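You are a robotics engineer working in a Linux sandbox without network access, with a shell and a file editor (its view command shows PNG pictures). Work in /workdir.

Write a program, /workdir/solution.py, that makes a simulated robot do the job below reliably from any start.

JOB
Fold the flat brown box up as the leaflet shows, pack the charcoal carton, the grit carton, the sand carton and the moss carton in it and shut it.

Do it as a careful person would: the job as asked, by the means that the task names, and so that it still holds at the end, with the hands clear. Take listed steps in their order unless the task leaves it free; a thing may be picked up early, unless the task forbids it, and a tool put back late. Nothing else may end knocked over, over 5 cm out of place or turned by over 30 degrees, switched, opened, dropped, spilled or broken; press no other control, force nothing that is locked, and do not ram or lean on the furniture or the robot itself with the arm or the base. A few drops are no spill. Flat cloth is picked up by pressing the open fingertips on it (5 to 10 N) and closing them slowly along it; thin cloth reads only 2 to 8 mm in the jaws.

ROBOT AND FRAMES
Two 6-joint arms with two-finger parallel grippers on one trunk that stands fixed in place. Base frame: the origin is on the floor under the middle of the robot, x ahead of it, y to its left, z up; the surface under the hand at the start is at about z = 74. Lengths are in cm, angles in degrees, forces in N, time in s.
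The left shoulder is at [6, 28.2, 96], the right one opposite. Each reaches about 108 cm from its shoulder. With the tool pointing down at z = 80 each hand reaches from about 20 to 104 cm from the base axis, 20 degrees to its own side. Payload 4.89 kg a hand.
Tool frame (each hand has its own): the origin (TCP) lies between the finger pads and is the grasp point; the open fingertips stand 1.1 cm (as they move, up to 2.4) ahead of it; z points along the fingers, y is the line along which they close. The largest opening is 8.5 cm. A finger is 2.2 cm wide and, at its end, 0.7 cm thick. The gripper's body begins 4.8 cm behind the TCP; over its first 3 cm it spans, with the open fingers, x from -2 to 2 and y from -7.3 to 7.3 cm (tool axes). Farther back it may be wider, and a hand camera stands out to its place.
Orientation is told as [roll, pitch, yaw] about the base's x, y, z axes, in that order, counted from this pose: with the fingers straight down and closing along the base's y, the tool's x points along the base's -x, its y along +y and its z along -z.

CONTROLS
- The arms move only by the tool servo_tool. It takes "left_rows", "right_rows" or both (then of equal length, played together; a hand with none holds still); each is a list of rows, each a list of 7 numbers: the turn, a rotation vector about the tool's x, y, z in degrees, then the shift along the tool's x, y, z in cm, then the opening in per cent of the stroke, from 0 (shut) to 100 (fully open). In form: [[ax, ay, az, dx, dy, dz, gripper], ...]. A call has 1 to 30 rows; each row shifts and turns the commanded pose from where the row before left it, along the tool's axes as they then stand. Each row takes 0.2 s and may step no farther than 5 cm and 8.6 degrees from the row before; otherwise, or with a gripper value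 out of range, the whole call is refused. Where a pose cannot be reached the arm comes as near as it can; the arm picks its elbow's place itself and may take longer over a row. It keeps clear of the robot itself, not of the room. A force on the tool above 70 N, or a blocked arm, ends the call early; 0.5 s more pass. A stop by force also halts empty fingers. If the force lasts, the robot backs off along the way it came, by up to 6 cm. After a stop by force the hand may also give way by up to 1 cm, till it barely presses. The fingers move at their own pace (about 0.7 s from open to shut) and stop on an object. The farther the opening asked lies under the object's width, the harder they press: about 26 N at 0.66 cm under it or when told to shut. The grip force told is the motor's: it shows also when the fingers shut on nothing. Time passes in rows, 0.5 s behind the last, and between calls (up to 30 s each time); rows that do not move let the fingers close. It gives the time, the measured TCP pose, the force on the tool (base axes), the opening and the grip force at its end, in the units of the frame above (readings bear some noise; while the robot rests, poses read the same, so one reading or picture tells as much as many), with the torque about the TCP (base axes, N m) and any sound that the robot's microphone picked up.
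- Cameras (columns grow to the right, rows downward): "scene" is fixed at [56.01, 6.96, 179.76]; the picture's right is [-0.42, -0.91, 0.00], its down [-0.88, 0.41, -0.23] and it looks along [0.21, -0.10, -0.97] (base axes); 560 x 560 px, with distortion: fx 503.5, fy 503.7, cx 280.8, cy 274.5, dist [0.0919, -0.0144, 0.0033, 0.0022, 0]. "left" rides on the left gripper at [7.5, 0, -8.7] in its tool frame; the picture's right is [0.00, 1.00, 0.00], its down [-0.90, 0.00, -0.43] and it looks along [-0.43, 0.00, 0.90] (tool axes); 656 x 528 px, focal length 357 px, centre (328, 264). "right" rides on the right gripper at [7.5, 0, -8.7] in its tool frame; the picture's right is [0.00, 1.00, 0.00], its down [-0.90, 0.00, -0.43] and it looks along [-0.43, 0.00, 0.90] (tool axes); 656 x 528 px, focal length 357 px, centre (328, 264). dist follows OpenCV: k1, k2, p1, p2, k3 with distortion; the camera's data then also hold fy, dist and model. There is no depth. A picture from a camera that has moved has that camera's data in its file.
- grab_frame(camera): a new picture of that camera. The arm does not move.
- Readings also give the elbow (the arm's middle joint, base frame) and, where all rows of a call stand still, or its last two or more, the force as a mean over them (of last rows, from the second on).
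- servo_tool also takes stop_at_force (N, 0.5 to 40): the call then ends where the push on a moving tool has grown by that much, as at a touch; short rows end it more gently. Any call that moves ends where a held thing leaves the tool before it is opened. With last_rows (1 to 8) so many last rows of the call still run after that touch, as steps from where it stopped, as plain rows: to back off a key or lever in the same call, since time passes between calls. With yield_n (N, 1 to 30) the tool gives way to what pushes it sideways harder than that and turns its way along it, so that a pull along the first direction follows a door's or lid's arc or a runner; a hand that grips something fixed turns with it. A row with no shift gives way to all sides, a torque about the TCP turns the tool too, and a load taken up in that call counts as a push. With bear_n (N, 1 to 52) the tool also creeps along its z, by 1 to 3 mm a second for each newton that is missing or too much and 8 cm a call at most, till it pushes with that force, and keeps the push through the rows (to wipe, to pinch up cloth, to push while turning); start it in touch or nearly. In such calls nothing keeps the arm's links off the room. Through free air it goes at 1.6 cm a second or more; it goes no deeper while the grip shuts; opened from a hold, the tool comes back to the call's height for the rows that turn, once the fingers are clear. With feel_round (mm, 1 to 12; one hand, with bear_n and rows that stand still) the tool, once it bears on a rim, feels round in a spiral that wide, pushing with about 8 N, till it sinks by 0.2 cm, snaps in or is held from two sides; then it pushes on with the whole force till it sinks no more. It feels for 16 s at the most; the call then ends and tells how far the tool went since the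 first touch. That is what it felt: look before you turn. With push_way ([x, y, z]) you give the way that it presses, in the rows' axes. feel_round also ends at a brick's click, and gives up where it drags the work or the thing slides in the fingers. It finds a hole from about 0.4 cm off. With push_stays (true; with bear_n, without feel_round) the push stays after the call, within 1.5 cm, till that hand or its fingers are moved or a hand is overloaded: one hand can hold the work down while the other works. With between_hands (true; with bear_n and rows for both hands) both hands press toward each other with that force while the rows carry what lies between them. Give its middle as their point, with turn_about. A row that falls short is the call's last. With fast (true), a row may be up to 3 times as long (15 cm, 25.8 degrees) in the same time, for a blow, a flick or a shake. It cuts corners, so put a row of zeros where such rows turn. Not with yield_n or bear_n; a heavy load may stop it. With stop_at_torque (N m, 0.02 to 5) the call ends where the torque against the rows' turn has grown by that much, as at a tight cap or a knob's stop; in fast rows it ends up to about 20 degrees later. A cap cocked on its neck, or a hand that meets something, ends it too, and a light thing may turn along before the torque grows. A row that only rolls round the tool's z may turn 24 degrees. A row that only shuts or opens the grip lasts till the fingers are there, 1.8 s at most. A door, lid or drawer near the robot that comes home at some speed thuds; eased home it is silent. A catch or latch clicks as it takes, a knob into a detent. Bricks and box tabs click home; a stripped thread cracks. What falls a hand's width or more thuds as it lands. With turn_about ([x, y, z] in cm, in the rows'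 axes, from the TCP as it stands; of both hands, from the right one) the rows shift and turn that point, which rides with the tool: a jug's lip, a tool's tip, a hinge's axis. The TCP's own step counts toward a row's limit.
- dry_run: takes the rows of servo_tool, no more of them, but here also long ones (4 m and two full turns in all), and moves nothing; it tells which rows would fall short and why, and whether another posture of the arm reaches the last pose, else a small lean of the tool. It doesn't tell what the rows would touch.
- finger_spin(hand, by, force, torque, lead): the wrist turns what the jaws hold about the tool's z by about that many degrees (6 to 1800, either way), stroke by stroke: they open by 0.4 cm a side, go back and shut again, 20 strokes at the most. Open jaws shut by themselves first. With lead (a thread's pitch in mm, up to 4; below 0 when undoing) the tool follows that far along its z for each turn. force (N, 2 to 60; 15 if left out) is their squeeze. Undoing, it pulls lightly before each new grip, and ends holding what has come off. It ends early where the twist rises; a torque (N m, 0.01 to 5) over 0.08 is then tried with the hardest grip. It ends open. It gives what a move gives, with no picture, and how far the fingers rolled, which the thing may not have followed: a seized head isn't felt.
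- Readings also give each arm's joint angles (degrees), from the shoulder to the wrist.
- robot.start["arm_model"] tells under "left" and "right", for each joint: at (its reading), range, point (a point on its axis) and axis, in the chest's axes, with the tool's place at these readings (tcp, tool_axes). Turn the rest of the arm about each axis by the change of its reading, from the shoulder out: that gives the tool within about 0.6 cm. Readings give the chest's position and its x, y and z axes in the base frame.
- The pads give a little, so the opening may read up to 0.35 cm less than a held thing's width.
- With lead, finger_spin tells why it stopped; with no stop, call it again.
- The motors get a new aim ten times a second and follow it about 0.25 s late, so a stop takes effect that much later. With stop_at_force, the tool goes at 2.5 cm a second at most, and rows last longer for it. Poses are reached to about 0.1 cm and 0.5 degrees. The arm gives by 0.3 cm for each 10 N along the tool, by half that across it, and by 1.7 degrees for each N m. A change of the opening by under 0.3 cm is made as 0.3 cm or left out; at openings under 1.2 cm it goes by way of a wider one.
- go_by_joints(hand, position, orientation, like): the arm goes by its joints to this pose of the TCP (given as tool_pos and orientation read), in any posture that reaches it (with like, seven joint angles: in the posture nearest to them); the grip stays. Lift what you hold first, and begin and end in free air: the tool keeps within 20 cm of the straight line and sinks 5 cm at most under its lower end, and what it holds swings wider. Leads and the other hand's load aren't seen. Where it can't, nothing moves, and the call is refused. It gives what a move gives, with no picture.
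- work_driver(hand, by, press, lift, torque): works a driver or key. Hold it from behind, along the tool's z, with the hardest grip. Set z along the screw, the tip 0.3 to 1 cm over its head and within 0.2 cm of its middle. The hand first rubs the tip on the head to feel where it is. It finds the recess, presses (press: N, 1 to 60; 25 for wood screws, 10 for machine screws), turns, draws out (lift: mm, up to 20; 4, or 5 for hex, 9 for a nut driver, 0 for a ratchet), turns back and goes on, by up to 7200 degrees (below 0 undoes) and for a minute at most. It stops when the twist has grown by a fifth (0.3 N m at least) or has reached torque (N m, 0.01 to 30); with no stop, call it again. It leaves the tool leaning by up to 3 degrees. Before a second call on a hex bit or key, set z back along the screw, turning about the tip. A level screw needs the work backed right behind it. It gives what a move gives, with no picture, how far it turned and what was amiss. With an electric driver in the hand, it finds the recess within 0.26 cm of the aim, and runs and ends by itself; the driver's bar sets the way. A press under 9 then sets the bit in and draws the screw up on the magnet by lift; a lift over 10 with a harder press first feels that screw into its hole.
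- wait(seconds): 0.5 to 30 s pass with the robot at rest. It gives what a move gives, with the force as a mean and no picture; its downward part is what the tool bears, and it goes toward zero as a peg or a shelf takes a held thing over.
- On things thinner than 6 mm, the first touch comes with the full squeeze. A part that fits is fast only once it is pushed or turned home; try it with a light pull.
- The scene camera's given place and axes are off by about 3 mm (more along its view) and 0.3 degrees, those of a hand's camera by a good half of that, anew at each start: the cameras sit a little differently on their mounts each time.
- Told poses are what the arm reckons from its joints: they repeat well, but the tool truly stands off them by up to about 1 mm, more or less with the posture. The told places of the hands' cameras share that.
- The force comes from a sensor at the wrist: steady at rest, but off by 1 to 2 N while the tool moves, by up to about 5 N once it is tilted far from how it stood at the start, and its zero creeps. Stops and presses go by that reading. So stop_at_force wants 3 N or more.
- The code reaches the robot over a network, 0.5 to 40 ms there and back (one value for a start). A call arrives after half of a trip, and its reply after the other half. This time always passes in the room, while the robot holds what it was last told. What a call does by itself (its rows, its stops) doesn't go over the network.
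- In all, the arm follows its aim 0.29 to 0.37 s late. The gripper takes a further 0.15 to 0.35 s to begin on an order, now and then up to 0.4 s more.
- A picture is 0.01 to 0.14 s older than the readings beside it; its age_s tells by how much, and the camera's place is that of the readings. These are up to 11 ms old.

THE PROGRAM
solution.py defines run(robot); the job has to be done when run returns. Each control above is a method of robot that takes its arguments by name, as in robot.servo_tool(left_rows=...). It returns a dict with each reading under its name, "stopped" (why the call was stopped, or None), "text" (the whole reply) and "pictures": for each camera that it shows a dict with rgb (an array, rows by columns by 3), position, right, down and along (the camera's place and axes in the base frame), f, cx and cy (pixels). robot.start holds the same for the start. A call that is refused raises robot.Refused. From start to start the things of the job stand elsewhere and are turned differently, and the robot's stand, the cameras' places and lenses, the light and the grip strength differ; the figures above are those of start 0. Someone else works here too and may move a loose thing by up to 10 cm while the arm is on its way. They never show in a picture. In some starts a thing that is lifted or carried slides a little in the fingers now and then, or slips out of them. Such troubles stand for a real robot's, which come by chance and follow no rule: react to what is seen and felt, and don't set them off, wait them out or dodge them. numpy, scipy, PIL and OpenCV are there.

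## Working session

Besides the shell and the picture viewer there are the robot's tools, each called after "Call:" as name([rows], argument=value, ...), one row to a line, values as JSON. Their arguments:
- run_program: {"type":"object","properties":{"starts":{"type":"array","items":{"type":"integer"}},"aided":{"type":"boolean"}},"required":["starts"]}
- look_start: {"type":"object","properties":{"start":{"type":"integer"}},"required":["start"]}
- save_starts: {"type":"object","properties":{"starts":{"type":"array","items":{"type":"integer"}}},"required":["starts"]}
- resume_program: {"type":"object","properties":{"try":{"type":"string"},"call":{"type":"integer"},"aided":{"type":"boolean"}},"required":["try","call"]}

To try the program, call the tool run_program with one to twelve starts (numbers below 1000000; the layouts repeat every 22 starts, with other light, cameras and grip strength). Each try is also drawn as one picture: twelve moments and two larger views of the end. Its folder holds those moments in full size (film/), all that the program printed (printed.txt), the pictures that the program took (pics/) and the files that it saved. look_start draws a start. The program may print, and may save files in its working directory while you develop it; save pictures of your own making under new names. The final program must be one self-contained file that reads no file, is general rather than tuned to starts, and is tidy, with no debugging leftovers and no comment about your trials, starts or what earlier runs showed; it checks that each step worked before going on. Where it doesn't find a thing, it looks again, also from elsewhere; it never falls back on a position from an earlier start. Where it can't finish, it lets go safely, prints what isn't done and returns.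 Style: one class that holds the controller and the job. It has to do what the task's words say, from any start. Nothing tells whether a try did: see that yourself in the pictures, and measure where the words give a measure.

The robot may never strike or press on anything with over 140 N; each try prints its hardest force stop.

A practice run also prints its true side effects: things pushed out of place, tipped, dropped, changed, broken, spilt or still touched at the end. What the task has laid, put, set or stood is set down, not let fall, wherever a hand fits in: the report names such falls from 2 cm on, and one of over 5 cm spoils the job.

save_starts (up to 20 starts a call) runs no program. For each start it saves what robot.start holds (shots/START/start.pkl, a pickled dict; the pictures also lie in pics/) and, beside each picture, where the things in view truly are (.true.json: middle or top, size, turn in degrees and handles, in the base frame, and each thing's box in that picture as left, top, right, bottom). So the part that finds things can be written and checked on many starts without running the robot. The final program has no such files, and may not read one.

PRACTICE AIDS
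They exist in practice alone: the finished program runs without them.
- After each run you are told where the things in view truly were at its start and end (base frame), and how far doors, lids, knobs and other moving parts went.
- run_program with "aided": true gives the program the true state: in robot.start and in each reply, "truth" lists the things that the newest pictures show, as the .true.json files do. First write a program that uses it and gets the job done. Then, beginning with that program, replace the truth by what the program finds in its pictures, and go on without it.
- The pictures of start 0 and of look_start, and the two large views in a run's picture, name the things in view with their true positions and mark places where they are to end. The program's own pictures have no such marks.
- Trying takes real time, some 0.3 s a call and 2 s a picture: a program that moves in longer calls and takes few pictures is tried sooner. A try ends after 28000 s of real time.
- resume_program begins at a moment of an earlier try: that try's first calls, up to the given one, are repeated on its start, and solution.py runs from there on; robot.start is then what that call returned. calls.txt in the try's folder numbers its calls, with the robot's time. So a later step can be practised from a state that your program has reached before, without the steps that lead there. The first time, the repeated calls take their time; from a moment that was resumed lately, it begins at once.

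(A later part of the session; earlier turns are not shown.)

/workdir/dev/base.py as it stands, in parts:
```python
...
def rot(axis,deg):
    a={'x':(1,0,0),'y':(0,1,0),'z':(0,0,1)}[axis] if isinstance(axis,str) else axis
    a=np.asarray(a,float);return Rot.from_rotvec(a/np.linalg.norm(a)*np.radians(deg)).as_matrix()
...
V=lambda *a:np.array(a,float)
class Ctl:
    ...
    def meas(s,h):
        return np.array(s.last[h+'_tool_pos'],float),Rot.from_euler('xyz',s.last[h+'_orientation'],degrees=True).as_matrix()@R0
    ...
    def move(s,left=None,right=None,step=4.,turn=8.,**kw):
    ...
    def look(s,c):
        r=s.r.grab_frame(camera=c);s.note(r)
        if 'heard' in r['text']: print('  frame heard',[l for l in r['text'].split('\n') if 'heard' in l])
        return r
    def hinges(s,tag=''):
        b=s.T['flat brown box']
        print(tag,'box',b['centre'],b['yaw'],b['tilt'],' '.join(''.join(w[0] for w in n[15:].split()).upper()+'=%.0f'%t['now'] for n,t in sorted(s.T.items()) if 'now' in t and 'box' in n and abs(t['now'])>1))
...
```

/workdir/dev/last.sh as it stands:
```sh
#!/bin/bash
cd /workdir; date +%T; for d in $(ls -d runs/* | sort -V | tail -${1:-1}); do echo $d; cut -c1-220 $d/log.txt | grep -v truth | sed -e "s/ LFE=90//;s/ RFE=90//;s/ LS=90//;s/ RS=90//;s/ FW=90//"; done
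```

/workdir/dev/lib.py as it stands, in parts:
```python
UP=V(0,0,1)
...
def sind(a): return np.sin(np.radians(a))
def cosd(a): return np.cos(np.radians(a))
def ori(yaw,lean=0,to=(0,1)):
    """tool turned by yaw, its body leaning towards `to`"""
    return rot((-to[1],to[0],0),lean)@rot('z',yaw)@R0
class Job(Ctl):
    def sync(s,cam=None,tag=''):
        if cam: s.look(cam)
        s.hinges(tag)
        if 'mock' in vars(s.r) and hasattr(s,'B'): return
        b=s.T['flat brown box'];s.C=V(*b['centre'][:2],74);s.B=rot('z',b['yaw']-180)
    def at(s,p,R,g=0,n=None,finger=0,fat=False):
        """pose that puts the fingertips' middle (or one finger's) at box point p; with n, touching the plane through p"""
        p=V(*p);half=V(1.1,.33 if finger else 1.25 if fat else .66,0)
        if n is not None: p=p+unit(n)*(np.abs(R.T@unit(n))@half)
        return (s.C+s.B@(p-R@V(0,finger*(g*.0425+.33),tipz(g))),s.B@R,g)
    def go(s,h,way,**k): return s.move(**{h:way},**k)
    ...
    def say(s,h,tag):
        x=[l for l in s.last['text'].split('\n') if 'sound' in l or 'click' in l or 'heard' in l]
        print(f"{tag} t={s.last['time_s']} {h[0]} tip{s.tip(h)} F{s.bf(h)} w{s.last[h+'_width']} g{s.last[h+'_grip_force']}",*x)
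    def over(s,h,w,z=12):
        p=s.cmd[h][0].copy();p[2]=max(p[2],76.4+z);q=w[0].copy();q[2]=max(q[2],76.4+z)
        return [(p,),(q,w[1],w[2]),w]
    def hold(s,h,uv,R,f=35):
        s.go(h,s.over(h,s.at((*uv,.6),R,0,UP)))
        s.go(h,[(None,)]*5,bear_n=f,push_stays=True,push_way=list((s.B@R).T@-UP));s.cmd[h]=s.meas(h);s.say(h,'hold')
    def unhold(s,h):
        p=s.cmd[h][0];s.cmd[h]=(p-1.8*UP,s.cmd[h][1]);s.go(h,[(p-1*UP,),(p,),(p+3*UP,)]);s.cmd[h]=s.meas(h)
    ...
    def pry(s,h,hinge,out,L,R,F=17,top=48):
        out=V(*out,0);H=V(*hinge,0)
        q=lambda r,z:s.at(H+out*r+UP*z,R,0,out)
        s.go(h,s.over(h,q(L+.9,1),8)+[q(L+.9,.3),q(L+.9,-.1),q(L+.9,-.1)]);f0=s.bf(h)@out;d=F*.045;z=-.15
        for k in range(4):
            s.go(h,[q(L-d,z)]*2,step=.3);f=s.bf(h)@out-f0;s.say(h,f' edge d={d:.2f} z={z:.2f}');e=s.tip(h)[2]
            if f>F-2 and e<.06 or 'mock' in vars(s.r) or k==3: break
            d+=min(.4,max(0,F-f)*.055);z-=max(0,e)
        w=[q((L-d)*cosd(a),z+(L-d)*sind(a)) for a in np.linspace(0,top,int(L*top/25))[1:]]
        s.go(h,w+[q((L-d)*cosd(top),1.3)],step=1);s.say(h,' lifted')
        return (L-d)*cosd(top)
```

Call:
resume_program(try="020_start17", call=124, aided=true)

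```text
start 17: the program ran to its end; ended at 254 s after 23 calls; force stops 0; side effects: kit box front is still touched; kit box inner is still touched; picture: runs/021_start17/film.png
truly, at the start (base frame, cm): flat brown box middle [80.2, -7.4, 74.2], turned 174.0 degrees; charcoal carton middle [66.6, 17.3, 75.0], turned 89.0 degrees; flat brown box inside top [80.2, -7.6, 74.3], turned 174.0 degrees; grit carton middle [83.5, 19.6, 75.0], turned -45.0 degrees; sand carton middle [81.2, 35.5, 75.0], turned -126.0 degrees; moss carton middle [99.5, 21.7, 75.0], turned -151.0 degrees; corner post middle [81.8, 46.5, 81.9], turned -90.0 degrees; finial middle [68.2, 43.4, 75.4], turned -90.0 degrees; flat brown box right back ear middle [67.8, -17.5, 74.2], turned to -0.0 degrees (shut 90.0, open 0.0); finial middle [72.8, 43.4, 75.4], turned -90.0 degrees; corner post middle [86.4, 46.5, 81.9], turned -90.0 degrees; finial middle [68.2, 48.0, 75.4], turned -90.0 degrees; finial middle [72.8, 48.0, 75.4], turned -90.0 degrees; flat brown box right side middle [68.9, -6.3, 74.2], turned to -0.0 degrees (shut 90.0, open 0.0); flat brown box right lid wing middle [67.8, -28.8, 74.1], turned to -0.0 degrees (shut 90.0, open 0.0); corner post middle [91.0, 46.5, 81.9], turned -90.0 degrees
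truly, at the end (base frame, cm): flat brown box middle [72.9, -5.1, 74.3], turned 179.0 degrees; charcoal carton middle [66.6, 17.3, 75.0], turned 89.0 degrees; flat brown box inside top [72.9, -5.3, 74.4], turned 179.0 degrees; grit carton middle [83.5, 19.6, 75.0], turned -45.0 degrees; sand carton middle [81.2, 35.5, 75.0], turned -126.0 degrees; moss carton middle [99.5, 21.7, 75.0], turned -151.0 degrees; flat brown box front wall middle [73.1, 3.5, 76.9], turned to 89.7 degrees (shut 90.0, open 0.0); flat brown box inner wall middle [73.1, 2.9, 77.0], turned to 98.5 degrees (shut 90.0, open 0.0); flat brown box wall top middle [73.1, 3.2, 79.6], turned to 82.0 degrees (shut 90.0, open 0.0); flat brown box right front ear middle [67.4, 3.3, 77.0], turned to 89.6 degrees (shut 90.0, open 0.0); flat brown box right side middle [64.2, -4.9, 77.0], turned to 90.0 degrees (shut 90.0, open 0.0); flat brown box left side middle [81.5, -5.3, 76.8], turned to 90.0 degrees (shut 90.0, open 0.0); flat brown box right lid wing middle [62.1, -27.4, 74.4], turned to 0.3 degrees (shut 90.0, open 0.0); flat brown box right back ear middle [67.0, -13.0, 77.0], turned to 95.6 degrees (shut 90.0, open 0.0); flat brown box left back ear middle [78.4, -13.3, 76.9], turned to 95.2 degrees (shut 90.0, open 0.0); flat brown box back wall middle [72.6, -16.5, 74.3], turned to -0.4 degrees (shut 90.0, open 0.0)
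truly, parts that move: flat brown box right back ear turns from 90 (shut) to 0 (open) degrees: -0 at the start, -0 to 172 on the way, 95.6 at the end; flat brown box right side turns from 90 (shut) to 0 (open) degrees: -0 at the start, -0 to 90 on the way, 90 at the end; flat brown box right lid wing turns from 90 (shut) to 0 (open) degrees: -0 at the start, -0 to 0.3 on the way, 0.3 at the end; flat brown box wall top turns from 90 (shut) to 0 (open) degrees: 80.7 at the start, 80.7 to 82.1 on the way, 82 at the end; flat brown box inner wall turns from 90 (shut) to 0 (open) degrees: 98.4 at the start, 98.3 to 99.4 on the way, 98.5 at the end; flat brown box front wall turns from 90 (shut) to 0 (open) degrees: 90.1 at the start, 89.6 to 90.5 on the way, 89.7 at the end; flat brown box right front ear turns from 90 (shut) to 0 (open) degrees: 89.7 at the start, 89.6 to 90 on the way, 89.6 at the end; flat brown box left side turns from 90 (shut) to 0 (open) degrees: 90 at the start, 90 to 90 on the way, 90 at the end
```

```bash
/workdir/dev/last.sh
```

```text
01:32:43
runs/021_start17
 box [72.8, -5.1, 74.2] 178.0 0 IW=99 LBE=95 RBE=96 WT=81
tilted t=239.6 l tip[-0.14  8.42  5.33] F[-0.1  0.1 -0.9] w0.92 g20.6
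 box [72.8, -5.0, 79.4] 179.0 5 BW=-2 IW=99 LBE=95 RBE=96 WT=81
under t=241.1 r tip[ -6.67 -12.64   1.21] F[-2.78 -1.05 -0.5 ] w0.0 g15.6
 box [73.0, -5.0, 79.4] 180.0 5 BW=-2 IW=99 LBE=95 RBE=96 WT=81
down t=243.6 l tip[0.11 8.28 0.81] F[0.66 2.21 8.4 ] w1.36 g19.4
 t=243.6 r tip[ -6.6  -12.63   1.14] F[-2.19 -0.34 -5.6 ] w0.0 g15.3
 box [73.1, -5.3, 75.6] 180.0 9 BW=12 IW=99 LBE=95 RBE=96 WT=82
b50 t=244.5 r tip[ -6.69 -12.42   1.19] F[-4.31 -5.08 -4.1 ] w0.0 g15.5
 box [73.2, -5.2, 75.5] 179.0 9 BW=14 IW=98 LBE=95 RBE=96 WT=82
b70 t=245.6 r tip[ -6.73 -11.43   1.8 ] F[-3.49 -6.56 -4.4 ] w0.0 g15.3
 box [73.2, -5.1, 75.9] 180.0 11 BW=14 IW=98 LBE=95 RBE=96 WT=82
b85 t=246.9 r tip[ -6.7  -10.56   2.61] F[-5.36 -8.09 -5.2 ] w0.0 g15.3
 box [73.3, -5.1, 76.5] 180.0 14 BW=10 IW=98 LBE=95 RBE=96 WT=82
b92 t=247.8 r tip[ -6.72 -10.     2.9 ] F[-5.26 -8.19 -6.1 ] w0.0 g15.4
 box [73.2, -5.1, 76.7] 180.0 16 BW=6 IW=98 LBE=95 RBE=96 WT=82
b98 t=248.7 r tip[-6.69 -9.62  3.1 ] F[-4.86 -7.79 -6.1 ] w0.0 g15.2
 box [73.3, -5.1, 76.9] -180.0 17 BW=3 IW=98 LBE=95 RBE=96 WT=82
 box [72.9, -5.1, 74.3] 179.0 1 IW=98 LBE=95 RBE=96 WT=82
```

```bash
cd /workdir/dev; cat > e7.py <<'EOF'
def run(robot):
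    c=Job(robot);c.grip['left']=0;c.sync('right')
    if 'mock' in vars(robot): c.go('left',[c.at((0,8.35,.8),ori(0))]);c.go('right',[c.at((0,-3.5,.8),ori(90,35,(0,-1)))])
    p,R=c.meas('left');E=c.C+c.B@V(0,8.8,0)
    def tilt(a,z):
        Q=rot(c.B[:,0],-a);return (E+Q@(p-E)+z*UP,Q@R,0)
    def f(v,z,lean=0): return c.at((0,v,z),ori(90,lean,(0,-1)),0,(0,-1,0))
    c.move(right=c.over('right',f(-35.5,4.2),10),left=[tilt(0,0)]*8+[tilt(5,0),tilt(10,0)])
    c.go('right',[f(-33.6,4.2)],step=.7);c.say('right','touch');c.sync('right')
    c.move(left=[tilt(7,0),tilt(3,0),tilt(0,-.4)],right=[f(-33.6,4.2),f(-33.5,4.2),f(-33.3,4.2)]);c.say('right','down');c.sync('right')
    def q(a,rho,dz,lean=0): return f(-8.65-rho*cosd(a),rho*sind(a)-dz,lean)
    for w in((25,25.4,2.3),(35,25.3,2.3),(45,25.3,2.3,10),(52,25,2.3,30),(55,19,1,42),(58,12,0,42),(62,6,0,42),(75,4.6,0,42),(99,4.6,0,42)):
        c.go('right',[q(*w)],step=1.5);c.say('right',str(w));c.look('right');c.hinges()
    c.go('right',[(None,)]*10);c.look('scene')
    c.go('right',[q(50,4.6,0,42),q(20,10,0,42),q(12,17,0,30),q(12,23,0,0),q(45,32,0,0)],step=2.5);c.look('scene');c.sync('right')
EOF
cat base.py lib.py e7.py > ../solution.py; python3 mock.py 17 72.6 -5
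```

```text
calls 16 t 28.799999999999997
```

Call:
resume_program(try="020_start17", call=124, aided=true)

```text
start 17: the program ran to its end; ended at 260 s after 29 calls; force stops 0; side effects: kit box front is still touched; kit box inner is still touched; picture: runs/022_start17/film.png
truly, at the start (base frame, cm): flat brown box middle [80.2, -7.4, 74.2], turned 174.0 degrees; charcoal carton middle [66.6, 17.3, 75.0], turned 89.0 degrees; flat brown box inside top [80.2, -7.6, 74.3], turned 174.0 degrees; grit carton middle [83.5, 19.6, 75.0], turned -45.0 degrees; sand carton middle [81.2, 35.5, 75.0], turned -126.0 degrees; moss carton middle [99.5, 21.7, 75.0], turned -151.0 degrees; corner post middle [81.8, 46.5, 81.9], turned -90.0 degrees; finial middle [68.2, 43.4, 75.4], turned -90.0 degrees; flat brown box right back ear middle [67.8, -17.5, 74.2], turned to -0.0 degrees (shut 90.0, open 0.0); finial middle [72.8, 43.4, 75.4], turned -90.0 degrees; corner post middle [86.4, 46.5, 81.9], turned -90.0 degrees; finial middle [68.2, 48.0, 75.4], turned -90.0 degrees; finial middle [72.8, 48.0, 75.4], turned -90.0 degrees; flat brown box right side middle [68.9, -6.3, 74.2], turned to -0.0 degrees (shut 90.0, open 0.0); flat brown box right lid wing middle [67.8, -28.8, 74.1], turned to -0.0 degrees (shut 90.0, open 0.0); corner post middle [91.0, 46.5, 81.9], turned -90.0 degrees
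truly, at the end (base frame, cm): flat brown box middle [72.9, -5.1, 74.2], turned 179.0 degrees; charcoal carton middle [66.6, 17.3, 75.0], turned 89.0 degrees; flat brown box inside top [72.9, -5.3, 74.3], turned 179.0 degrees; grit carton middle [83.5, 19.6, 75.0], turned -45.0 degrees; sand carton middle [81.2, 35.5, 75.0], turned -126.0 degrees; moss carton middle [99.5, 21.7, 75.0], turned -151.0 degrees; flat brown box inner wall middle [73.0, 2.9, 76.9], turned to 99.3 degrees (shut 90.0, open 0.0); flat brown box front wall middle [73.1, 3.6, 76.8], turned to 90.0 degrees (shut 90.0, open 0.0); flat brown box wall top middle [73.1, 3.2, 79.5], turned to 81.2 degrees (shut 90.0, open 0.0); flat brown box right front ear middle [67.3, 3.3, 76.8], turned to 89.6 degrees (shut 90.0, open 0.0); flat brown box right side middle [64.2, -4.9, 76.8], turned to 89.9 degrees (shut 90.0, open 0.0); flat brown box left side middle [81.5, -5.3, 76.8], turned to 90.0 degrees (shut 90.0, open 0.0); flat brown box lid flap middle [72.5, -24.7, 91.6], turned to 25.4 degrees (shut 90.0, open 0.0); flat brown box left back ear middle [78.5, -13.3, 76.8], turned to 95.2 degrees (shut 90.0, open 0.0); flat brown box lid middle [72.6, -22.0, 81.8], turned to 69.0 degrees (shut 90.0, open 0.0); flat brown box left lid wing middle [82.8, -22.3, 82.1], turned to -0.8 degrees (shut 90.0, open 0.0)
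truly, parts that move: flat brown box right back ear turns from 90 (shut) to 0 (open) degrees: -0 at the start, -0 to 95.8 on the way, 95.7 at the end; flat brown box right side turns from 90 (shut) to 0 (open) degrees: -0 at the start, -0 to 90 on the way, 89.9 at the end; flat brown box right lid wing turns from 90 (shut) to 0 (open) degrees: -0 at the start, -0.8 to 0.3 on the way, -0.8 at the end; flat brown box inner wall turns from 90 (shut) to 0 (open) degrees: 99.3 at the start, 99.3 to 99.3 on the way, 99.3 at the end; flat brown box front wall turns from 90 (shut) to 0 (open) degrees: 89.9 at the start, 89.6 to 90.5 on the way, 90 at the end; flat brown box wall top turns from 90 (shut) to 0 (open) degrees: 81.1 at the start, 81.1 to 81.2 on the way, 81.2 at the end; flat brown box right front ear turns from 90 (shut) to 0 (open) degrees: 89.6 at the start, 89.6 to 90 on the way, 89.6 at the end; flat brown box back wall turns from 90 (shut) to 0 (open) degrees: 0 at the start, 0 to 7.4 on the way, -0 at the end
```

```bash
/workdir/dev/last.sh
```

```text
01:36:10
runs/022_start17
 box [72.8, -5.1, 74.2] 178.0 0 IW=99 LBE=95 RBE=96 WT=81
touch t=238.8 r tip[  0.06 -35.06   4.28] F[ -0.29 -11.72   0.6 ] w0.0 g11.1
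 box [72.9, -4.6, 75.4] 179.0 9 IW=99 LBE=95 L=-1 RBE=96 WT=81
down t=240.2 r tip[  0.01 -34.95   4.39] F[ -1.24 -14.92   2.7 ] w0.0 g11.4
 box [73.1, -4.4, 74.1] 179.0 0 IW=99 LBE=95 L=14 LF=7 RBE=96 WT=81
(25, 25.4, 2.3) t=241.6 r tip[ -0.01 -32.88   8.54] F[-0.83 -4.12  1.  ] w0.0 g11.0
 box [73.1, -4.9, 74.1] 180.0 0 IW=99 LBE=95 L=12 LF=51 RBE=96 WT=81
(35, 25.3, 2.3) t=242.9 r tip[ -0.05 -30.51  12.27] F[-1.53 -3.83  1.4 ] w0.0 g11.6
 box [73.1, -4.9, 74.1] 180.0 0 IW=99 LBE=95 L=16 LF=55 RBE=96 WT=81
(45, 25.3, 2.3, 10) t=244.2 r tip[ -0.08 -27.62  15.66] F[ 0.15 -2.6   0.7 ] w0.0 g11.7
 box [73.1, -5.0, 74.1] 180.0 0 IW=99 LBE=95 L=32 LF=42 RBE=96 WT=81
(52, 25, 2.3, 30) t=245.5 r tip[ -0.03 -24.96  17.43] F[ 1.12 -1.38 -0.6 ] w0.0 g10.8
 box [73.1, -5.0, 74.2] 180.0 0 IW=99 LBE=95 L=41 LF=34 RBE=96 WT=81
(55, 19, 1, 42) t=247.0 r tip[ -0.04 -20.41  14.91] F[-1.92 -4.33  7.4 ] w0.0 g11.7
 box [73.0, -5.0, 74.1] 179.0 0 IW=99 LBE=95 L=72 LF=26 RBE=96 WT=81
(58, 12, 0, 42) t=248.9 r tip[ -0.05 -15.79  10.21] F[ 1.92 -1.27 -0.5 ] w0.0 g10.7
 box [73.0, -5.1, 74.1] 179.0 0 BW=7 IW=99 LBE=95 L=81 LF=26 RBE=96 WT=81
(62, 6, 0, 42) t=250.6 r tip[ -0.05 -12.25   5.36] F[ 1.13 -1.58  0.2 ] w0.0 g11.2
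 box [73.0, -5.1, 74.1] 179.0 0 BW=3 IW=99 LBE=95 L=118 LF=26 RBE=96 WT=81
(75, 4.6, 0, 42) t=251.7 r tip[ -0.03 -10.64   4.45] F[ 0.75 -2.69 -0.2 ] w0.0 g10.9
 box [73.0, -5.1, 74.1] 179.0 0 BW=6 IW=99 LBE=95 L=132 LF=26 RBE=96 WT=81
(99, 4.6, 0, 42) t=252.8 r tip[ 0.11 -9.5   4.86] F[  0.35 -20.2    6.1 ] w0.0 g11.3
 box [73.0, -4.6, 74.1] 179.0 0 BW=6 IW=99 LBE=95 L=133 LF=25 RBE=96 WT=81
 box [72.9, -5.1, 74.2] 179.0 0 IW=99 LBE=95 L=69 LF=25 RBE=96 WT=81
```

```bash
cd /workdir/dev; cat > e7.py <<'EOF'
def run(robot):
    c=Job(robot);c.grip['left']=0;c.sync('right')
    if 'mock' in vars(robot): c.go('left',[c.at((0,8.35,.8),ori(0))]);c.go('right',[c.at((0,-3.5,.8),ori(90,35,(0,-1)))])
    RR=ori(90,55,(-1,0));RR=rot('z',8)@RR
    p,R=c.meas('left');E=c.C+c.B@V(0,8.8,0)
    def tilt(a,z):
        Q=rot(c.B[:,0],-a);return (E+Q@(p-E)+z*UP,Q@R,0)
    c.move(right=c.over('right',c.at((-16,-16,2),RR),9),left=[tilt(0,0)]*12+[tilt(3,.7),tilt(5,5.5)]);c.sync('right')
    q=lambda v,z,u=-7:c.at((u,v,z),RR)
    c.go('right',[q(-16,1.1,-13),q(-16,1.1)]);c.say('right','under');c.look('right');c.hinges()
    c.move(left=[tilt(0,3),tilt(-4,1),tilt(-4,-.4)],right=[q(-16,1.1)]*3+[q(-15.2,1.1)],step=.7,turn=3);c.say('left','down');c.say('right','');c.look('right');c.hinges()
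    for w in((-14.5,1.6),(-13.2,2.6),(-11.5,3.2),(-10,3.2,-5),(-9.3,3.2,-5)):
        c.go('right',[q(*w)],step=.7);c.say('right',str(w));c.look('right');c.hinges()
    c.go('right',[(None,)]*10);c.look('scene')
    c.go('right',[q(-13,1.5),q(-16,1.1),q(-16,1.1,-16)],step=1.5);c.look('scene');c.sync('right')
EOF
cat base.py lib.py e7.py > ../solution.py; python3 mock.py 17 72.6 -5
```

```text
calls 12 t 23.6
```

Call:
resume_program(try="020_start17", call=124, aided=true)

```text
start 17: the program ran to its end; ended at 255 s after 22 calls; force stops 0; side effects: kit box front is still touched; kit box inner is still touched; picture: runs/023_start17/film.png
truly, at the start (base frame, cm): flat brown box middle [80.2, -7.4, 74.2], turned 174.0 degrees; charcoal carton middle [66.6, 17.3, 75.0], turned 89.0 degrees; flat brown box inside top [80.2, -7.6, 74.3], turned 174.0 degrees; grit carton middle [83.5, 19.6, 75.0], turned -45.0 degrees; sand carton middle [81.2, 35.5, 75.0], turned -126.0 degrees; moss carton middle [99.5, 21.7, 75.0], turned -151.0 degrees; corner post middle [81.8, 46.5, 81.9], turned -90.0 degrees; finial middle [68.2, 43.4, 75.4], turned -90.0 degrees; flat brown box right back ear middle [67.8, -17.5, 74.2], turned to -0.0 degrees (shut 90.0, open 0.0); finial middle [72.8, 43.4, 75.4], turned -90.0 degrees; corner post middle [86.4, 46.5, 81.9], turned -90.0 degrees; finial middle [68.2, 48.0, 75.4], turned -90.0 degrees; finial middle [72.8, 48.0, 75.4], turned -90.0 degrees; flat brown box right side middle [68.9, -6.3, 74.2], turned to -0.0 degrees (shut 90.0, open 0.0); flat brown box right lid wing middle [67.8, -28.8, 74.1], turned to -0.0 degrees (shut 90.0, open 0.0); corner post middle [91.0, 46.5, 81.9], turned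 -90.0 degrees
truly, at the end (base frame, cm): flat brown box middle [73.0, -5.2, 74.1], turned 179.0 degrees; charcoal carton middle [66.6, 17.3, 75.0], turned 89.0 degrees; flat brown box inside top [73.0, -5.4, 74.3], turned 179.0 degrees; grit carton middle [83.5, 19.6, 75.0], turned -45.0 degrees; sand carton middle [81.2, 35.5, 75.0], turned -126.0 degrees; moss carton middle [99.5, 21.7, 75.0], turned -151.0 degrees; flat brown box inner wall middle [73.1, 2.7, 76.9], turned to 98.5 degrees (shut 90.0, open 0.0); flat brown box front wall middle [73.2, 3.4, 76.8], turned to 90.5 degrees (shut 90.0, open 0.0); flat brown box wall top middle [73.1, 3.0, 79.5], turned to 82.0 degrees (shut 90.0, open 0.0); flat brown box right front ear middle [67.4, 3.2, 76.8], turned to 90.0 degrees (shut 90.0, open 0.0); flat brown box right lid wing middle [62.3, -27.5, 75.4], turned to -0.2 degrees (shut 90.0, open 0.0); flat brown box right side middle [64.3, -5.1, 76.8], turned to 90.0 degrees (shut 90.0, open 0.0); flat brown box left side middle [81.6, -5.4, 76.8], turned to 90.0 degrees (shut 90.0, open 0.0); flat brown box right back ear middle [67.1, -13.2, 76.8], turned to 95.7 degrees (shut 90.0, open 0.0); flat brown box left back ear middle [78.6, -13.4, 76.8], turned to 95.0 degrees (shut 90.0, open 0.0); flat brown box back wall middle [72.8, -16.5, 74.5], turned to 6.8 degrees (shut 90.0, open 0.0)
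truly, parts that move: flat brown box right back ear turns from 90 (shut) to 0 (open) degrees: -0 at the start, -0 to 97.7 on the way, 95.7 at the end; flat brown box right side turns from 90 (shut) to 0 (open) degrees: -0 at the start, -0 to 90 on the way, 90 at the end; flat brown box right lid wing turns from 90 (shut) to 0 (open) degrees: -0 at the start, -0.2 to 3 on the way, -0.2 at the end; flat brown box inner wall turns from 90 (shut) to 0 (open) degrees: 99.3 at the start, 98.5 to 99.3 on the way, 98.5 at the end; flat brown box front wall turns from 90 (shut) to 0 (open) degrees: 89.9 at the start, 89.6 to 90.5 on the way, 90.5 at the end; flat brown box wall top turns from 90 (shut) to 0 (open) degrees: 81.1 at the start, 81.1 to 82 on the way, 82 at the end; flat brown box right front ear turns from 90 (shut) to 0 (open) degrees: 89.6 at the start, 89.6 to 90 on the way, 90 at the end; flat brown box back wall turns from 90 (shut) to 0 (open) degrees: 0 at the start, -2.2 to 45.6 on the way, 6.8 at the end
```

```bash
/workdir/dev/last.sh
```

```text
01:39:19
runs/023_start17
 box [72.8, -5.1, 74.2] 178.0 0 IW=99 LBE=95 RBE=96 WT=81
 box [72.7, -5.1, 80.3] 179.0 5 BW=-2 IW=99 LBE=95 RBE=96 WT=81
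under t=239.7 r tip[ -7.02 -15.95   1.14] F[-3.02  0.85 -0.9 ] w0.0 g15.1
 box [73.5, -5.0, 80.4] -177.0 5 BW=-1 IW=99 LBE=95 RBE=96 WT=81
down t=242.3 l tip[0.27 8.11 0.79] F[-0.48 -1.01  9.2 ] w1.2 g20.6
 t=242.3 r tip[ -6.98 -15.12   1.05] F[-1.55  2.77 -4.3 ] w0.0 g15.0
 box [73.5, -5.4, 74.3] -177.0 1 BW=28 IW=99 LBE=95 L=2 RBE=96 RLW=3 WT=82
(-14.5, 1.6) t=243.4 r tip[ -7.1  -14.52   1.57] F[-2.99 -0.75 -3.  ] w0.0 g14.8
 box [73.6, -5.3, 74.2] -178.0 0 BW=35 IW=98 LBE=95 L=2 RBE=96 RLW=3 WT=82
(-13.2, 2.6) t=244.8 r tip[ -7.04 -13.24   2.57] F[-2.79 -0.75 -3.9 ] w0.0 g14.8
 box [73.6, -5.2, 74.2] -177.0 0 BW=46 IW=98 LBE=95 L=2 RBE=96 RLW=3 WT=82
(-11.5, 3.2) t=246.1 r tip[ -6.99 -11.47   3.24] F[-0.81  0.79 -0.9 ] w0.0 g14.8
 box [73.2, -5.2, 74.1] -180.0 0 BW=8 IW=98 LBE=95 L=-3 RBE=96 RLW=1 WT=82
(-10, 3.2, -5) t=247.5 r tip[-5.03 -9.98  3.19] F[-0.3  -0.01  0.3 ] w0.0 g15.9
 box [73.1, -5.2, 74.1] 180.0 0 BW=8 IW=98 LBE=95 L=-3 RBE=96 RLW=1 WT=82
(-9.3, 3.2, -5) t=248.4 r tip[-4.99 -9.33  3.2 ] F[ 0.53 -1.49  0.  ] w0.0 g11.7
 box [73.1, -5.2, 74.1] 179.0 0 BW=8 IW=98 LBE=95 L=-3 RBE=97 RLW=1 WT=82
 box [73.0, -5.2, 74.1] 179.0 0 BW=7 IW=98 LBE=95 L=-3 RBE=96 WT=82
```

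```bash
cd /workdir/dev; cat >> lib.py <<'EOF'
    def over_fold(s,h,hinge,out,L,R,r0,top,dwell,r=3.4,dv=0):
        out=V(*out,0);H=V(*hinge,.15)
        way=[s.at(H+out*r0*(1-t)+.15*out+UP*(1.3+(r-1.3)*t)+V(0,dv*t,0),R,0,out) for t in np.linspace(0,1,6)[1:]]
        def face(a):
            n=out*sind(a)-UP*cosd(a);return s.at(H+V(0,dv,0)+r*(out*cosd(a)+UP*sind(a))+.15*n,R,0,out)
        way+=[face(a) for a in np.linspace(90,top,9)[1:]]
        s.go(h,way+[(None,)]*dwell,step=1.2);s.say(h,' folded');s.look(h);s.hinges()
        s.go(h,[face(a) for a in np.linspace(top,80,5)]+[s.at(H+V(0,dv,0)+out*3+UP*(r+1),R,0,out)],step=2);s.look(h);s.hinges()
EOF
cat > e9.py <<'EOF'
def run(robot):
    c=Job(robot);c.grip['left']=0;c.sync('right')
    if 'mock' in vars(robot): c.go('left',[c.at((0,8.35,.8),ori(0))]);c.go('right',[c.at((0,-3.5,.8),ori(90,35,(0,-1)))])
    c.hold('right',(0,-13),ori(90,30,(0,-1)))
    RL=ori(0,30,(0,1))
    def piv(a,d,z=2.5):
        n=V(0,cosd(a),sind(a));return c.at(V(0,-8.65,.15)+n*(17.45-d)+z*V(0,-sind(a),cosd(a)),RL,0,n)
    c.go('left',[(None,None,25),c.at((0,8.35,6.5),ori(0),25),c.at((0,12,6.5),RL,0),piv(0,-1),piv(0,0),piv(0,.6)]);c.say('left','press')
    for a0,a1 in((0,20),(20,50),(50,80),(80,95)):
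        c.go('left',[piv(a,.6) for a in np.arange(a0,a1,5)+5]);c.say('left','a%d'%a1);c.look('right');c.hinges()
    c.go('left',[(None,)]*15);c.look('scene')
    c.go('left',[piv(a,.6) for a in np.arange(90,44,-5)]);c.say('left','back');c.look('right');c.hinges()
    c.go('left',[piv(45,-2)]);c.say('left','free');c.look('right');c.hinges()
    c.go('left',[piv(45,-8)]);c.unhold('right');c.look('right');c.hinges();c.go('right',[c.at((0,-20,18),ori(90,10,(0,-1)))]);c.look('right');c.hinges();c.look('scene')
EOF
cat base.py lib.py e9.py > ../solution.py; python3 mock.py 17 72.6 -5
```

```text
call 9 ['left'] gap 1.9 err 0.0 elbow 56 low 999 w5 0.89 wall 17 tab 4.0 run:174 go:89 
call 10 ['left'] gap 1.9 err 0.0 elbow 56 low 999 w5 0.89 wall 17 tab 4.0 run:175 go:89 
calls 15 t 28.1
```

Call:
resume_program(try="020_start17", call=124, aided=true)

```text
start 17: the program ran to its end; ended at 261 s after 24 calls; force stops 0; side effects: none; picture: runs/024_start17/film.png
truly, at the start (base frame, cm): flat brown box middle [80.2, -7.4, 74.2], turned 174.0 degrees; charcoal carton middle [66.6, 17.3, 75.0], turned 89.0 degrees; flat brown box inside top [80.2, -7.6, 74.3], turned 174.0 degrees; grit carton middle [83.5, 19.6, 75.0], turned -45.0 degrees; sand carton middle [81.2, 35.5, 75.0], turned -126.0 degrees; moss carton middle [99.5, 21.7, 75.0], turned -151.0 degrees; corner post middle [81.8, 46.5, 81.9], turned -90.0 degrees; finial middle [68.2, 43.4, 75.4], turned -90.0 degrees; flat brown box right back ear middle [67.8, -17.5, 74.2], turned to -0.0 degrees (shut 90.0, open 0.0); finial middle [72.8, 43.4, 75.4], turned -90.0 degrees; corner post middle [86.4, 46.5, 81.9], turned -90.0 degrees; finial middle [68.2, 48.0, 75.4], turned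 -90.0 degrees; finial middle [72.8, 48.0, 75.4], turned -90.0 degrees; flat brown box right side middle [68.9, -6.3, 74.2], turned to -0.0 degrees (shut 90.0, open 0.0); flat brown box right lid wing middle [67.8, -28.8, 74.1], turned to -0.0 degrees (shut 90.0, open 0.0); corner post middle [91.0, 46.5, 81.9], turned -90.0 degrees
truly, at the end (base frame, cm): flat brown box middle [72.9, -6.7, 79.2], turned 179.0 degrees; charcoal carton middle [66.6, 17.3, 75.0], turned 89.0 degrees; grit carton middle [83.5, 19.6, 75.0], turned -45.0 degrees; sand carton middle [81.2, 35.5, 75.0], turned -126.0 degrees; moss carton middle [99.5, 21.7, 75.0], turned -151.0 degrees; flat brown box wall top middle [73.0, -3.1, 88.4], turned to 81.1 degrees (shut 90.0, open 0.0); flat brown box front wall middle [73.0, -1.2, 86.4], turned to 89.5 degrees (shut 90.0, open 0.0); flat brown box inner wall middle [73.0, -1.9, 86.1], turned to 98.1 degrees (shut 90.0, open 0.0); flat brown box right front ear middle [67.3, -1.4, 86.2], turned to 89.6 degrees (shut 90.0, open 0.0); flat brown box lid middle [72.4, -27.2, 74.2], turned to -0.4 degrees (shut 90.0, open 0.0); flat brown box right side middle [64.2, -8.1, 81.4], turned to 89.8 degrees (shut 90.0, open 0.0); flat brown box left side middle [81.5, -8.5, 81.4], turned to 89.9 degrees (shut 90.0, open 0.0); flat brown box right back ear middle [66.9, -14.7, 76.6], turned to 94.3 degrees (shut 90.0, open 0.0); flat brown box left back ear middle [78.4, -15.0, 76.6], turned to 94.0 degrees (shut 90.0, open 0.0); flat brown box back wall middle [72.6, -16.4, 74.2], turned to 35.9 degrees (shut 90.0, open 0.0); flat brown box right lid wing middle [62.1, -27.3, 74.2], turned to 0.3 degrees (shut 90.0, open 0.0)
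truly, parts that move: flat brown box right back ear turns from 90 (shut) to 0 (open) degrees: -0 at the start, -0 to 110.7 on the way, 94.3 at the end; flat brown box right side turns from 90 (shut) to 0 (open) degrees: -0 at the start, -0 to 90 on the way, 89.8 at the end; flat brown box right lid wing turns from 90 (shut) to 0 (open) degrees: -0 at the start, -0 to 0.3 on the way, 0.3 at the end; flat brown box inner wall turns from 90 (shut) to 0 (open) degrees: 99.3 at the start, 98.1 to 99.3 on the way, 98.1 at the end; flat brown box front wall turns from 90 (shut) to 0 (open) degrees: 89.9 at the start, 89.5 to 90.5 on the way, 89.5 at the end; flat brown box wall top turns from 90 (shut) to 0 (open) degrees: 81.1 at the start, 81 to 81.1 on the way, 81.1 at the end; flat brown box right front ear turns from 90 (shut) to 0 (open) degrees: 89.6 at the start, 89.6 to 90 on the way, 89.6 at the end; flat brown box back wall turns from 90 (shut) to 0 (open) degrees: 0 at the start, 0 to 91.2 on the way, 35.9 at the end
```

```bash
/workdir/dev/last.sh
```

```text
01:42:05
runs/024_start17
 box [72.8, -5.1, 74.2] 178.0 0 IW=99 LBE=95 RBE=96 WT=81
hold t=239.4 r tip[  0.01 -13.04   0.75] F[-7.98 -0.78 33.1 ] w0.0 g11.5
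press t=242.7 l tip[0.01 9.35 2.82] F[-1.1  14.27  3.1 ] w0.0 g15.4
a20 t=244.2 l tip[0.01 7.03 8.56] F[3.4  5.82 2.  ] w0.0 g15.4
 box [72.9, -5.7, 77.2] 179.0 20 BW=20 IW=98 LBE=95 RBE=95 WT=81
a50 t=246.1 l tip[ 0.06  0.55 15.12] F[3.85 4.24 5.2 ] w0.0 g14.9
 box [72.8, -8.3, 80.8] 179.0 51 BW=50 IW=98 LBE=94 RBE=95 WT=81
a80 t=248.0 l tip[-0.   -8.04 17.82] F[3.57 1.03 5.6 ] w0.0 g14.8
 box [72.7, -12.3, 82.7] 179.0 80 BW=80 IW=98 LBE=94 RBE=94 WT=81
a95 t=249.3 l tip[  0.04 -12.51  17.81] F[ 2.76  1.3  11.2 ] w0.0 g14.6
 box [72.7, -14.6, 83.1] 179.0 95 BW=91 IW=98 LBE=100 L=5 RBE=100 WT=81
back t=255.7 l tip[-0.11  1.76 14.33] F[-1.65  4.25  7.1 ] w0.0 g15.2
 box [72.9, -7.8, 80.4] 179.0 46 BW=46 IW=98 LBE=94 L=1 RBE=94 WT=81
free t=257.5 l tip[-0.06  3.46 15.82] F[ 0.12 -0.7  -0.1 ] w0.0 g15.3
 box [72.9, -6.8, 79.3] 179.0 36 BW=36 IW=98 LBE=94 L=1 RBE=94 WT=81
 box [72.9, -6.7, 79.2] 179.0 36 BW=36 IW=98 LBE=94 RBE=94 WT=81
 box [72.9, -6.7, 79.2] 179.0 36 BW=36 IW=98 LBE=94 RBE=94 WT=81
```

```bash
cd /workdir/dev; tail -2 ../runs/024_start17/calls.txt; cat > e10.py <<'EOF'
def run(robot):
    c=Job(robot);c.look('right');c.C=V(72.85,-5.1,74);c.B=rot('z',-1.2)
    if 'mock' in vars(robot): c.go('left',[c.at((0,8.35,20),ori(0))]);c.go('right',[c.at((0,-20,18),ori(90,10,(0,-1)))])
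    c.go('right',[c.at((-14,-28,12),ori(90))])
    HL=ori(0,42,(0,1));c.go('left',[c.at((0,5,24),HL),c.at((0,-10,20),HL),c.at((0,-19,5),HL)]);c.cmd['left']=(c.cmd['left'][0],c.cmd['left'][1])
    c.go('left',[c.at((0,-21.5,.6),HL,0,UP)]);c.go('left',[(None,)]*5,bear_n=35,push_stays=True,push_way=list((c.B@HL).T@-UP));c.cmd['left']=c.meas('left');c.say('left','hold');c.look('right');c.hinges()
    for su,top in((-1,168),(1,173)):
        r0=c.pry('right',(su*8.25,-22.5),(su,0),4.45,ori(90),F=16);c.look('right');c.hinges()
        c.over_fold('right',(su*8.25,-22.5),(su,0),4.45,ori(90),r0,top,5,dv=-3.5)
        c.go('right',[c.at((su*10,-30,7),ori(90)),c.at((0,-33,7),ori(90))]+([c.at((13,-30,7),ori(90))] if su<0 else []))
    r0=c.pry('right',(0,-30.25),(0,-1),4.5,ori(90),F=16);c.look('right');c.hinges()
    c.over_fold('right',(0,-30.25),(0,-1),4.5,ori(90),r0,150,5)
    c.look('scene');c.hinges()
EOF
cat base.py lib.py e10.py > ../solution.py; python3 mock.py 17 72.6 -5
```

```text
147 261.4 s grab_frame
148 261.4 s grab_frame
calls 23 t 53.3
```

Call:
resume_program(try="024_start17", call=146, aided=true)

```text
start 17: the program ran to its end; ended at 318 s after 36 calls; force stops 0; side effects: kit box lid is still touched; picture: runs/025_start17/film.png
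truly, at the start (base frame, cm): flat brown box middle [80.2, -7.4, 74.2], turned 174.0 degrees; charcoal carton middle [66.6, 17.3, 75.0], turned 89.0 degrees; flat brown box inside top [80.2, -7.6, 74.3], turned 174.0 degrees; grit carton middle [83.5, 19.6, 75.0], turned -45.0 degrees; sand carton middle [81.2, 35.5, 75.0], turned -126.0 degrees; moss carton middle [99.5, 21.7, 75.0], turned -151.0 degrees; corner post middle [81.8, 46.5, 81.9], turned -90.0 degrees; finial middle [68.2, 43.4, 75.4], turned -90.0 degrees; flat brown box right back ear middle [67.8, -17.5, 74.2], turned to -0.0 degrees (shut 90.0, open 0.0); finial middle [72.8, 43.4, 75.4], turned -90.0 degrees; corner post middle [86.4, 46.5, 81.9], turned -90.0 degrees; finial middle [68.2, 48.0, 75.4], turned -90.0 degrees; finial middle [72.8, 48.0, 75.4], turned -90.0 degrees; flat brown box right side middle [68.9, -6.3, 74.2], turned to -0.0 degrees (shut 90.0, open 0.0); flat brown box right lid wing middle [67.8, -28.8, 74.1], turned to -0.0 degrees (shut 90.0, open 0.0); corner post middle [91.0, 46.5, 81.9], turned -90.0 degrees
truly, at the end (base frame, cm): flat brown box middle [72.0, -5.8, 77.2], turned -176.0 degrees; charcoal carton middle [66.6, 17.3, 75.0], turned 89.0 degrees; flat brown box inside top [72.0, -6.1, 77.3], turned -176.0 degrees; grit carton middle [83.5, 19.6, 75.0], turned -45.0 degrees; sand carton middle [81.2, 35.5, 75.0], turned -126.0 degrees; moss carton middle [99.5, 21.7, 75.0], turned -151.0 degrees; flat brown box lid middle [73.4, -27.4, 74.1], turned to 0.1 degrees (shut 90.0, open 0.0); flat brown box lid flap middle [73.9, -35.8, 76.3], turned to 81.4 degrees (shut 90.0, open 0.0); flat brown box back wall middle [72.7, -16.6, 74.1], turned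 to 20.6 degrees (shut 90.0, open 0.0); flat brown box right lid wing middle [63.3, -28.3, 74.9], turned to 22.2 degrees (shut 90.0, open 0.0); flat brown box left lid wing middle [83.6, -27.1, 74.2], turned to 0.2 degrees (shut 90.0, open 0.0); flat brown box left back ear middle [78.2, -14.0, 76.8], turned to 93.9 degrees (shut 90.0, open 0.0); flat brown box right side middle [63.4, -7.3, 79.7], turned to 89.8 degrees (shut 90.0, open 0.0); flat brown box left side middle [80.7, -6.2, 79.7], turned to 89.8 degrees (shut 90.0, open 0.0); flat brown box inner wall middle [71.6, 0.6, 82.6], turned to 98.0 degrees (shut 90.0, open 0.0); flat brown box wall top middle [71.6, 0.1, 85.2], turned to 81.1 degrees (shut 90.0, open 0.0)
truly, parts that move: flat brown box right back ear turns from 90 (shut) to 0 (open) degrees: -0 at the start, -0 to 110.7 on the way, 94.2 at the end; flat brown box right side turns from 90 (shut) to 0 (open) degrees: -0 at the start, -0 to 90 on the way, 89.8 at the end; flat brown box right lid wing turns from 90 (shut) to 0 (open) degrees: -0 at the start, -0 to 22.2 on the way, 22.2 at the end; flat brown box inner wall turns from 90 (shut) to 0 (open) degrees: 99.3 at the start, 98 to 99.3 on the way, 98 at the end; flat brown box front wall turns from 90 (shut) to 0 (open) degrees: 89.9 at the start, 89.5 to 90.5 on the way, 89.5 at the end; flat brown box wall top turns from 90 (shut) to 0 (open) degrees: 81.1 at the start, 81 to 81.1 on the way, 81.1 at the end; flat brown box right front ear turns from 90 (shut) to 0 (open) degrees: 89.6 at the start, 89.6 to 90 on the way, 89.6 at the end; flat brown box back wall turns from 90 (shut) to 0 (open) degrees: 0 at the start, 0 to 91.2 on the way, 20.6 at the end
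```

```bash
/workdir/dev/last.sh | sed -e 's/ IW=9.//;s/ WT=8.//;s/ .BE=9.//g'
```

```text
01:46:12
runs/025_start17
hold t=269.7 l tip[ -0.05 -21.4    0.52] F[-7.98  3.73 33.5 ] w0.0 g15.0
 box [72.9, -6.1, 77.7] 179.0 24 BW=24
 edge d=0.72 z=-0.15 t=275.0 r tip[-13.27 -22.46  -0.18] F[-16.28  -1.14   5.5 ] w0.0 g14.5
 lifted t=277.5 r tip[-12.35 -22.51   1.32] F[-26.06  -2.05   8.5 ] w0.0 g14.9
 box [73.2, -6.0, 77.6] 179.0 24 BW=24 RLW=20
 folded t=281.8 r tip[ -5.61 -25.98   0.98] F[-0.37 -1.21  0.4 ] w0.0 g15.4
 box [72.2, -6.3, 77.2] -177.0 21 BW=20 RLW=22
 box [72.2, -6.3, 77.2] -177.0 21 BW=20 RLW=22
 edge d=0.72 z=-0.15 t=290.8 r tip[ 12.91 -22.49   0.26] F[5.4  0.01 8.9 ] w0.0 g11.2
 edge d=1.12 z=-0.41 t=292.0 r tip[ 12.61 -22.49   0.28] F[ 6.53 -1.36 11.3 ] w0.0 g10.7
 edge d=1.52 z=-0.69 t=293.3 r tip[ 12.37 -22.48   0.25] F[ 9.83 -1.39 16.  ] w0.0 g10.4
 edge d=1.79 z=-0.94 t=294.6 r tip[ 12.24 -22.46   0.24] F[12.14 -1.95 19.1 ] w0.0 g11.6
 lifted t=296.9 r tip[ 10.71 -22.45   1.23] F[-0.39 -0.31 -0.4 ] w0.0 g15.7
 box [72.2, -6.3, 77.2] -177.0 21 BW=20 RLW=22
 folded t=301.2 r tip[  5.57 -25.93   0.63] F[ 0.01 -0.5   1.  ] w0.0 g15.3
 box [72.2, -6.3, 77.2] -177.0 21 BW=20 RLW=22
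 box [72.2, -6.3, 77.2] -177.0 21 BW=20 RLW=22
 edge d=0.72 z=-0.15 t=309.2 r tip[  0.07 -36.19   0.03] F[ -2.31 -28.15   4.5 ] w0.0 g10.8
 lifted t=311.6 r tip[  0.08 -33.95   1.34] F[ 0.19 -4.5   2.5 ] w0.0 g11.2
 box [72.0, -5.8, 77.2] -176.0 21 BW=21 LF=60 RLW=22
 folded t=315.9 r tip[  0.   -28.45   1.95] F[ 0.53 -1.29  3.  ] w0.0 g10.9
 box [72.0, -5.8, 77.2] -176.0 21 BW=21 LF=152 RLW=22
 box [72.0, -5.8, 77.2] -176.0 21 BW=21 LF=81 RLW=22
 box [72.0, -5.8, 77.2] -176.0 21 BW=21 LF=81 RLW=22
```

```bash
cd /workdir/dev; grep " 269.7" ../runs/025_start17/calls.txt; python3 - <<'EOF'
s=open('lib.py').read()
s=s.replace("s.go(h,w+[q((L-d)*cosd(top),1.3)],step=1);s.say(h,' lifted')\n        return (L-d)*cosd(top)","s.go(h,w,step=1);s.say(h,' lifted')\n        return (L-d)*cosd(top),z+(L-d)*sind(top)")
s=s.replace("H+out*r0*(1-t)+.15*out+UP*(1.3+(r-1.3)*t)+V(0,dv*t,0)","H+out*r0[0]*(1-t)+.15*out+UP*(r0[1]+(r-r0[1])*t)+V(0,dv*t*t,0)")
open('lib.py','w').write(s)
EOF
cat > e10.py <<'EOF'
def run(robot):
    c=Job(robot);c.look('right');c.C=V(72.85,-5.1,74);c.B=rot('z',-1.2)
    for su,top in((-1,166),(1,171)):
        r0=c.pry('right',(su*8.25,-22.5),(su,0),4.45,ori(90),F=14,top=52);c.look('right');c.hinges()
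        c.over_fold('right',(su*8.25,-22.5),(su,0),4.45,ori(90),r0,top,5,dv=-3)
        c.go('right',[c.at((su*10,-30,7),ori(90)),c.at((0,-33,7),ori(90))]+([c.at((13,-30,7),ori(90))] if su<0 else []))
    r0=c.pry('right',(0,-30.25),(0,-1),4.5,ori(90),F=14,top=52);c.look('right');c.hinges()
    c.over_fold('right',(0,-30.25),(0,-1),4.5,ori(90),r0,145,5)
    c.look('scene');c.hinges()
EOF
cat base.py lib.py e10.py > ../solution.py
```

```text
151 269.7 s servo_tool
152 269.7 s grab_frame
```

Call:
resume_program(try="025_start17", call=151, aided=true)

```text
start 17: the program ran to its end; ended at 314 s after 28 calls; force stops 0; side effects: kit box lid is still touched; picture: runs/026_start17/film.png
truly, at the start (base frame, cm): flat brown box middle [80.2, -7.4, 74.2], turned 174.0 degrees; charcoal carton middle [66.6, 17.3, 75.0], turned 89.0 degrees; flat brown box inside top [80.2, -7.6, 74.3], turned 174.0 degrees; grit carton middle [83.5, 19.6, 75.0], turned -45.0 degrees; sand carton middle [81.2, 35.5, 75.0], turned -126.0 degrees; moss carton middle [99.5, 21.7, 75.0], turned -151.0 degrees; corner post middle [81.8, 46.5, 81.9], turned -90.0 degrees; finial middle [68.2, 43.4, 75.4], turned -90.0 degrees; flat brown box right back ear middle [67.8, -17.5, 74.2], turned to -0.0 degrees (shut 90.0, open 0.0); finial middle [72.8, 43.4, 75.4], turned -90.0 degrees; corner post middle [86.4, 46.5, 81.9], turned -90.0 degrees; finial middle [68.2, 48.0, 75.4], turned -90.0 degrees; finial middle [72.8, 48.0, 75.4], turned -90.0 degrees; flat brown box right side middle [68.9, -6.3, 74.2], turned to -0.0 degrees (shut 90.0, open 0.0); flat brown box right lid wing middle [67.8, -28.8, 74.1], turned to -0.0 degrees (shut 90.0, open 0.0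); corner post middle [91.0, 46.5, 81.9], turned -90.0 degrees
truly, at the end (base frame, cm): flat brown box middle [73.1, -6.0, 77.7], turned 179.0 degrees; charcoal carton middle [66.6, 17.3, 75.0], turned 89.0 degrees; grit carton middle [83.5, 19.6, 75.0], turned -45.0 degrees; sand carton middle [81.2, 35.5, 75.0], turned -126.0 degrees; moss carton middle [99.5, 21.7, 75.0], turned -151.0 degrees; flat brown box lid middle [72.6, -27.4, 74.1], turned to 0.1 degrees (shut 90.0, open 0.0); flat brown box lid flap middle [72.4, -36.0, 76.3], turned to 78.3 degrees (shut 90.0, open 0.0); flat brown box back wall middle [72.8, -16.6, 74.1], turned to 23.8 degrees (shut 90.0, open 0.0); flat brown box right lid wing middle [64.3, -27.5, 76.2], turned to 86.5 degrees (shut 90.0, open 0.0); flat brown box left lid wing middle [82.6, -27.9, 75.1], turned to 29.3 degrees (shut 90.0, open 0.0); flat brown box right back ear middle [67.2, -14.4, 76.8], turned to 94.2 degrees (shut 90.0, open 0.0); flat brown box left back ear middle [78.6, -14.6, 76.8], turned to 93.9 degrees (shut 90.0, open 0.0); flat brown box right side middle [64.4, -6.9, 80.1], turned to 89.8 degrees (shut 90.0, open 0.0); flat brown box left side middle [81.7, -7.3, 80.1], turned to 89.8 degrees (shut 90.0, open 0.0); flat brown box wall top middle [73.2, -0.5, 85.9], turned to 81.1 degrees (shut 90.0, open 0.0); flat brown box front wall middle [73.2, 0.9, 83.6], turned to 89.5 degrees (shut 90.0, open 0.0)
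truly, parts that move: flat brown box right back ear turns from 90 (shut) to 0 (open) degrees: -0 at the start, -0 to 94.3 on the way, 94.2 at the end; flat brown box right side turns from 90 (shut) to 0 (open) degrees: -0 at the start, -0 to 89.8 on the way, 89.8 at the end; flat brown box right lid wing turns from 90 (shut) to 0 (open) degrees: -0 at the start, -0 to 161.2 on the way, 86.5 at the end; flat brown box wall top turns from 90 (shut) to 0 (open) degrees: 81.1 at the start, 81.1 to 81.1 on the way, 81.1 at the end; flat brown box front wall turns from 90 (shut) to 0 (open) degrees: 89.5 at the start, 89.5 to 89.5 on the way, 89.5 at the end; flat brown box inner wall turns from 90 (shut) to 0 (open) degrees: 98.1 at the start, 98 to 98.1 on the way, 98 at the end; flat brown box right front ear turns from 90 (shut) to 0 (open) degrees: 89.6 at the start, 89.6 to 89.6 on the way, 89.6 at the end; flat brown box lid turns from 90 (shut) to 0 (open) degrees: -0.4 at the start, -1.1 to 0.1 on the way, 0.1 at the end
```

```bash
/workdir/dev/last.sh | sed -e 's/ IW=9.//;s/ WT=8.//;s/ .BE=9.//g'
```

```text
01:48:57
runs/026_start17
 edge d=0.63 z=-0.15 t=275.1 r tip[-13.28 -22.57  -0.25] F[-15.68  -1.13   5.4 ] w0.0 g15.2
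 lifted t=277.3 r tip[-11.77 -22.61   2.88] F[-16.56  -2.15   8.5 ] w0.0 g14.9
 box [73.1, -6.1, 77.7] 179.0 24 BW=24 RLW=43
 folded t=281.6 r tip[ -5.52 -25.53   1.2 ] F[0.1 0.2 4. ] w0.0 g15.7
 box [73.1, -6.1, 77.7] 179.0 24 BW=24 RLW=161
 box [73.1, -6.1, 77.7] 179.0 24 BW=24 RLW=86
 edge d=0.63 z=-0.15 t=290.6 r tip[ 13.32 -22.51   0.  ] F[17.26  2.06  1.7 ] w0.0 g15.3
 lifted t=292.9 r tip[ 11.82 -22.51   3.31] F[13.31 -0.42  7.5 ] w0.0 g15.3
 box [73.1, -6.1, 77.7] 179.0 24 BW=24 LLW=49 RLW=86
 folded t=297.2 r tip[  5.62 -25.51   0.74] F[-0.18 -0.9   0.4 ] w0.0 g15.4
 box [73.1, -6.1, 77.6] 179.0 24 BW=24 LLW=29 RLW=86
 box [73.1, -6.1, 77.6] 179.0 24 BW=24 LLW=29 RLW=86
 edge d=0.63 z=-0.15 t=305.2 r tip[  0.1  -36.1    0.02] F[ -2.12 -23.15   5.1 ] w0.0 g11.8
 lifted t=307.5 r tip[  0.08 -33.91   2.9 ] F[-0.37 -6.41  3.1 ] w0.0 g11.2
 box [73.1, -6.0, 77.7] 179.0 24 BW=24 LLW=29 LF=60 RLW=86
 folded t=311.8 r tip[  0.11 -28.72   2.18] F[-1.05 -2.52  2.1 ] w0.0 g10.9
 box [73.1, -6.0, 77.7] 179.0 24 BW=24 LLW=29 LF=146 RLW=86
 box [73.1, -6.0, 77.7] 179.0 24 BW=24 LLW=29 LF=78 RLW=86
 box [73.1, -6.0, 77.7] 179.0 24 BW=24 LLW=29 LF=78 RLW=86
```

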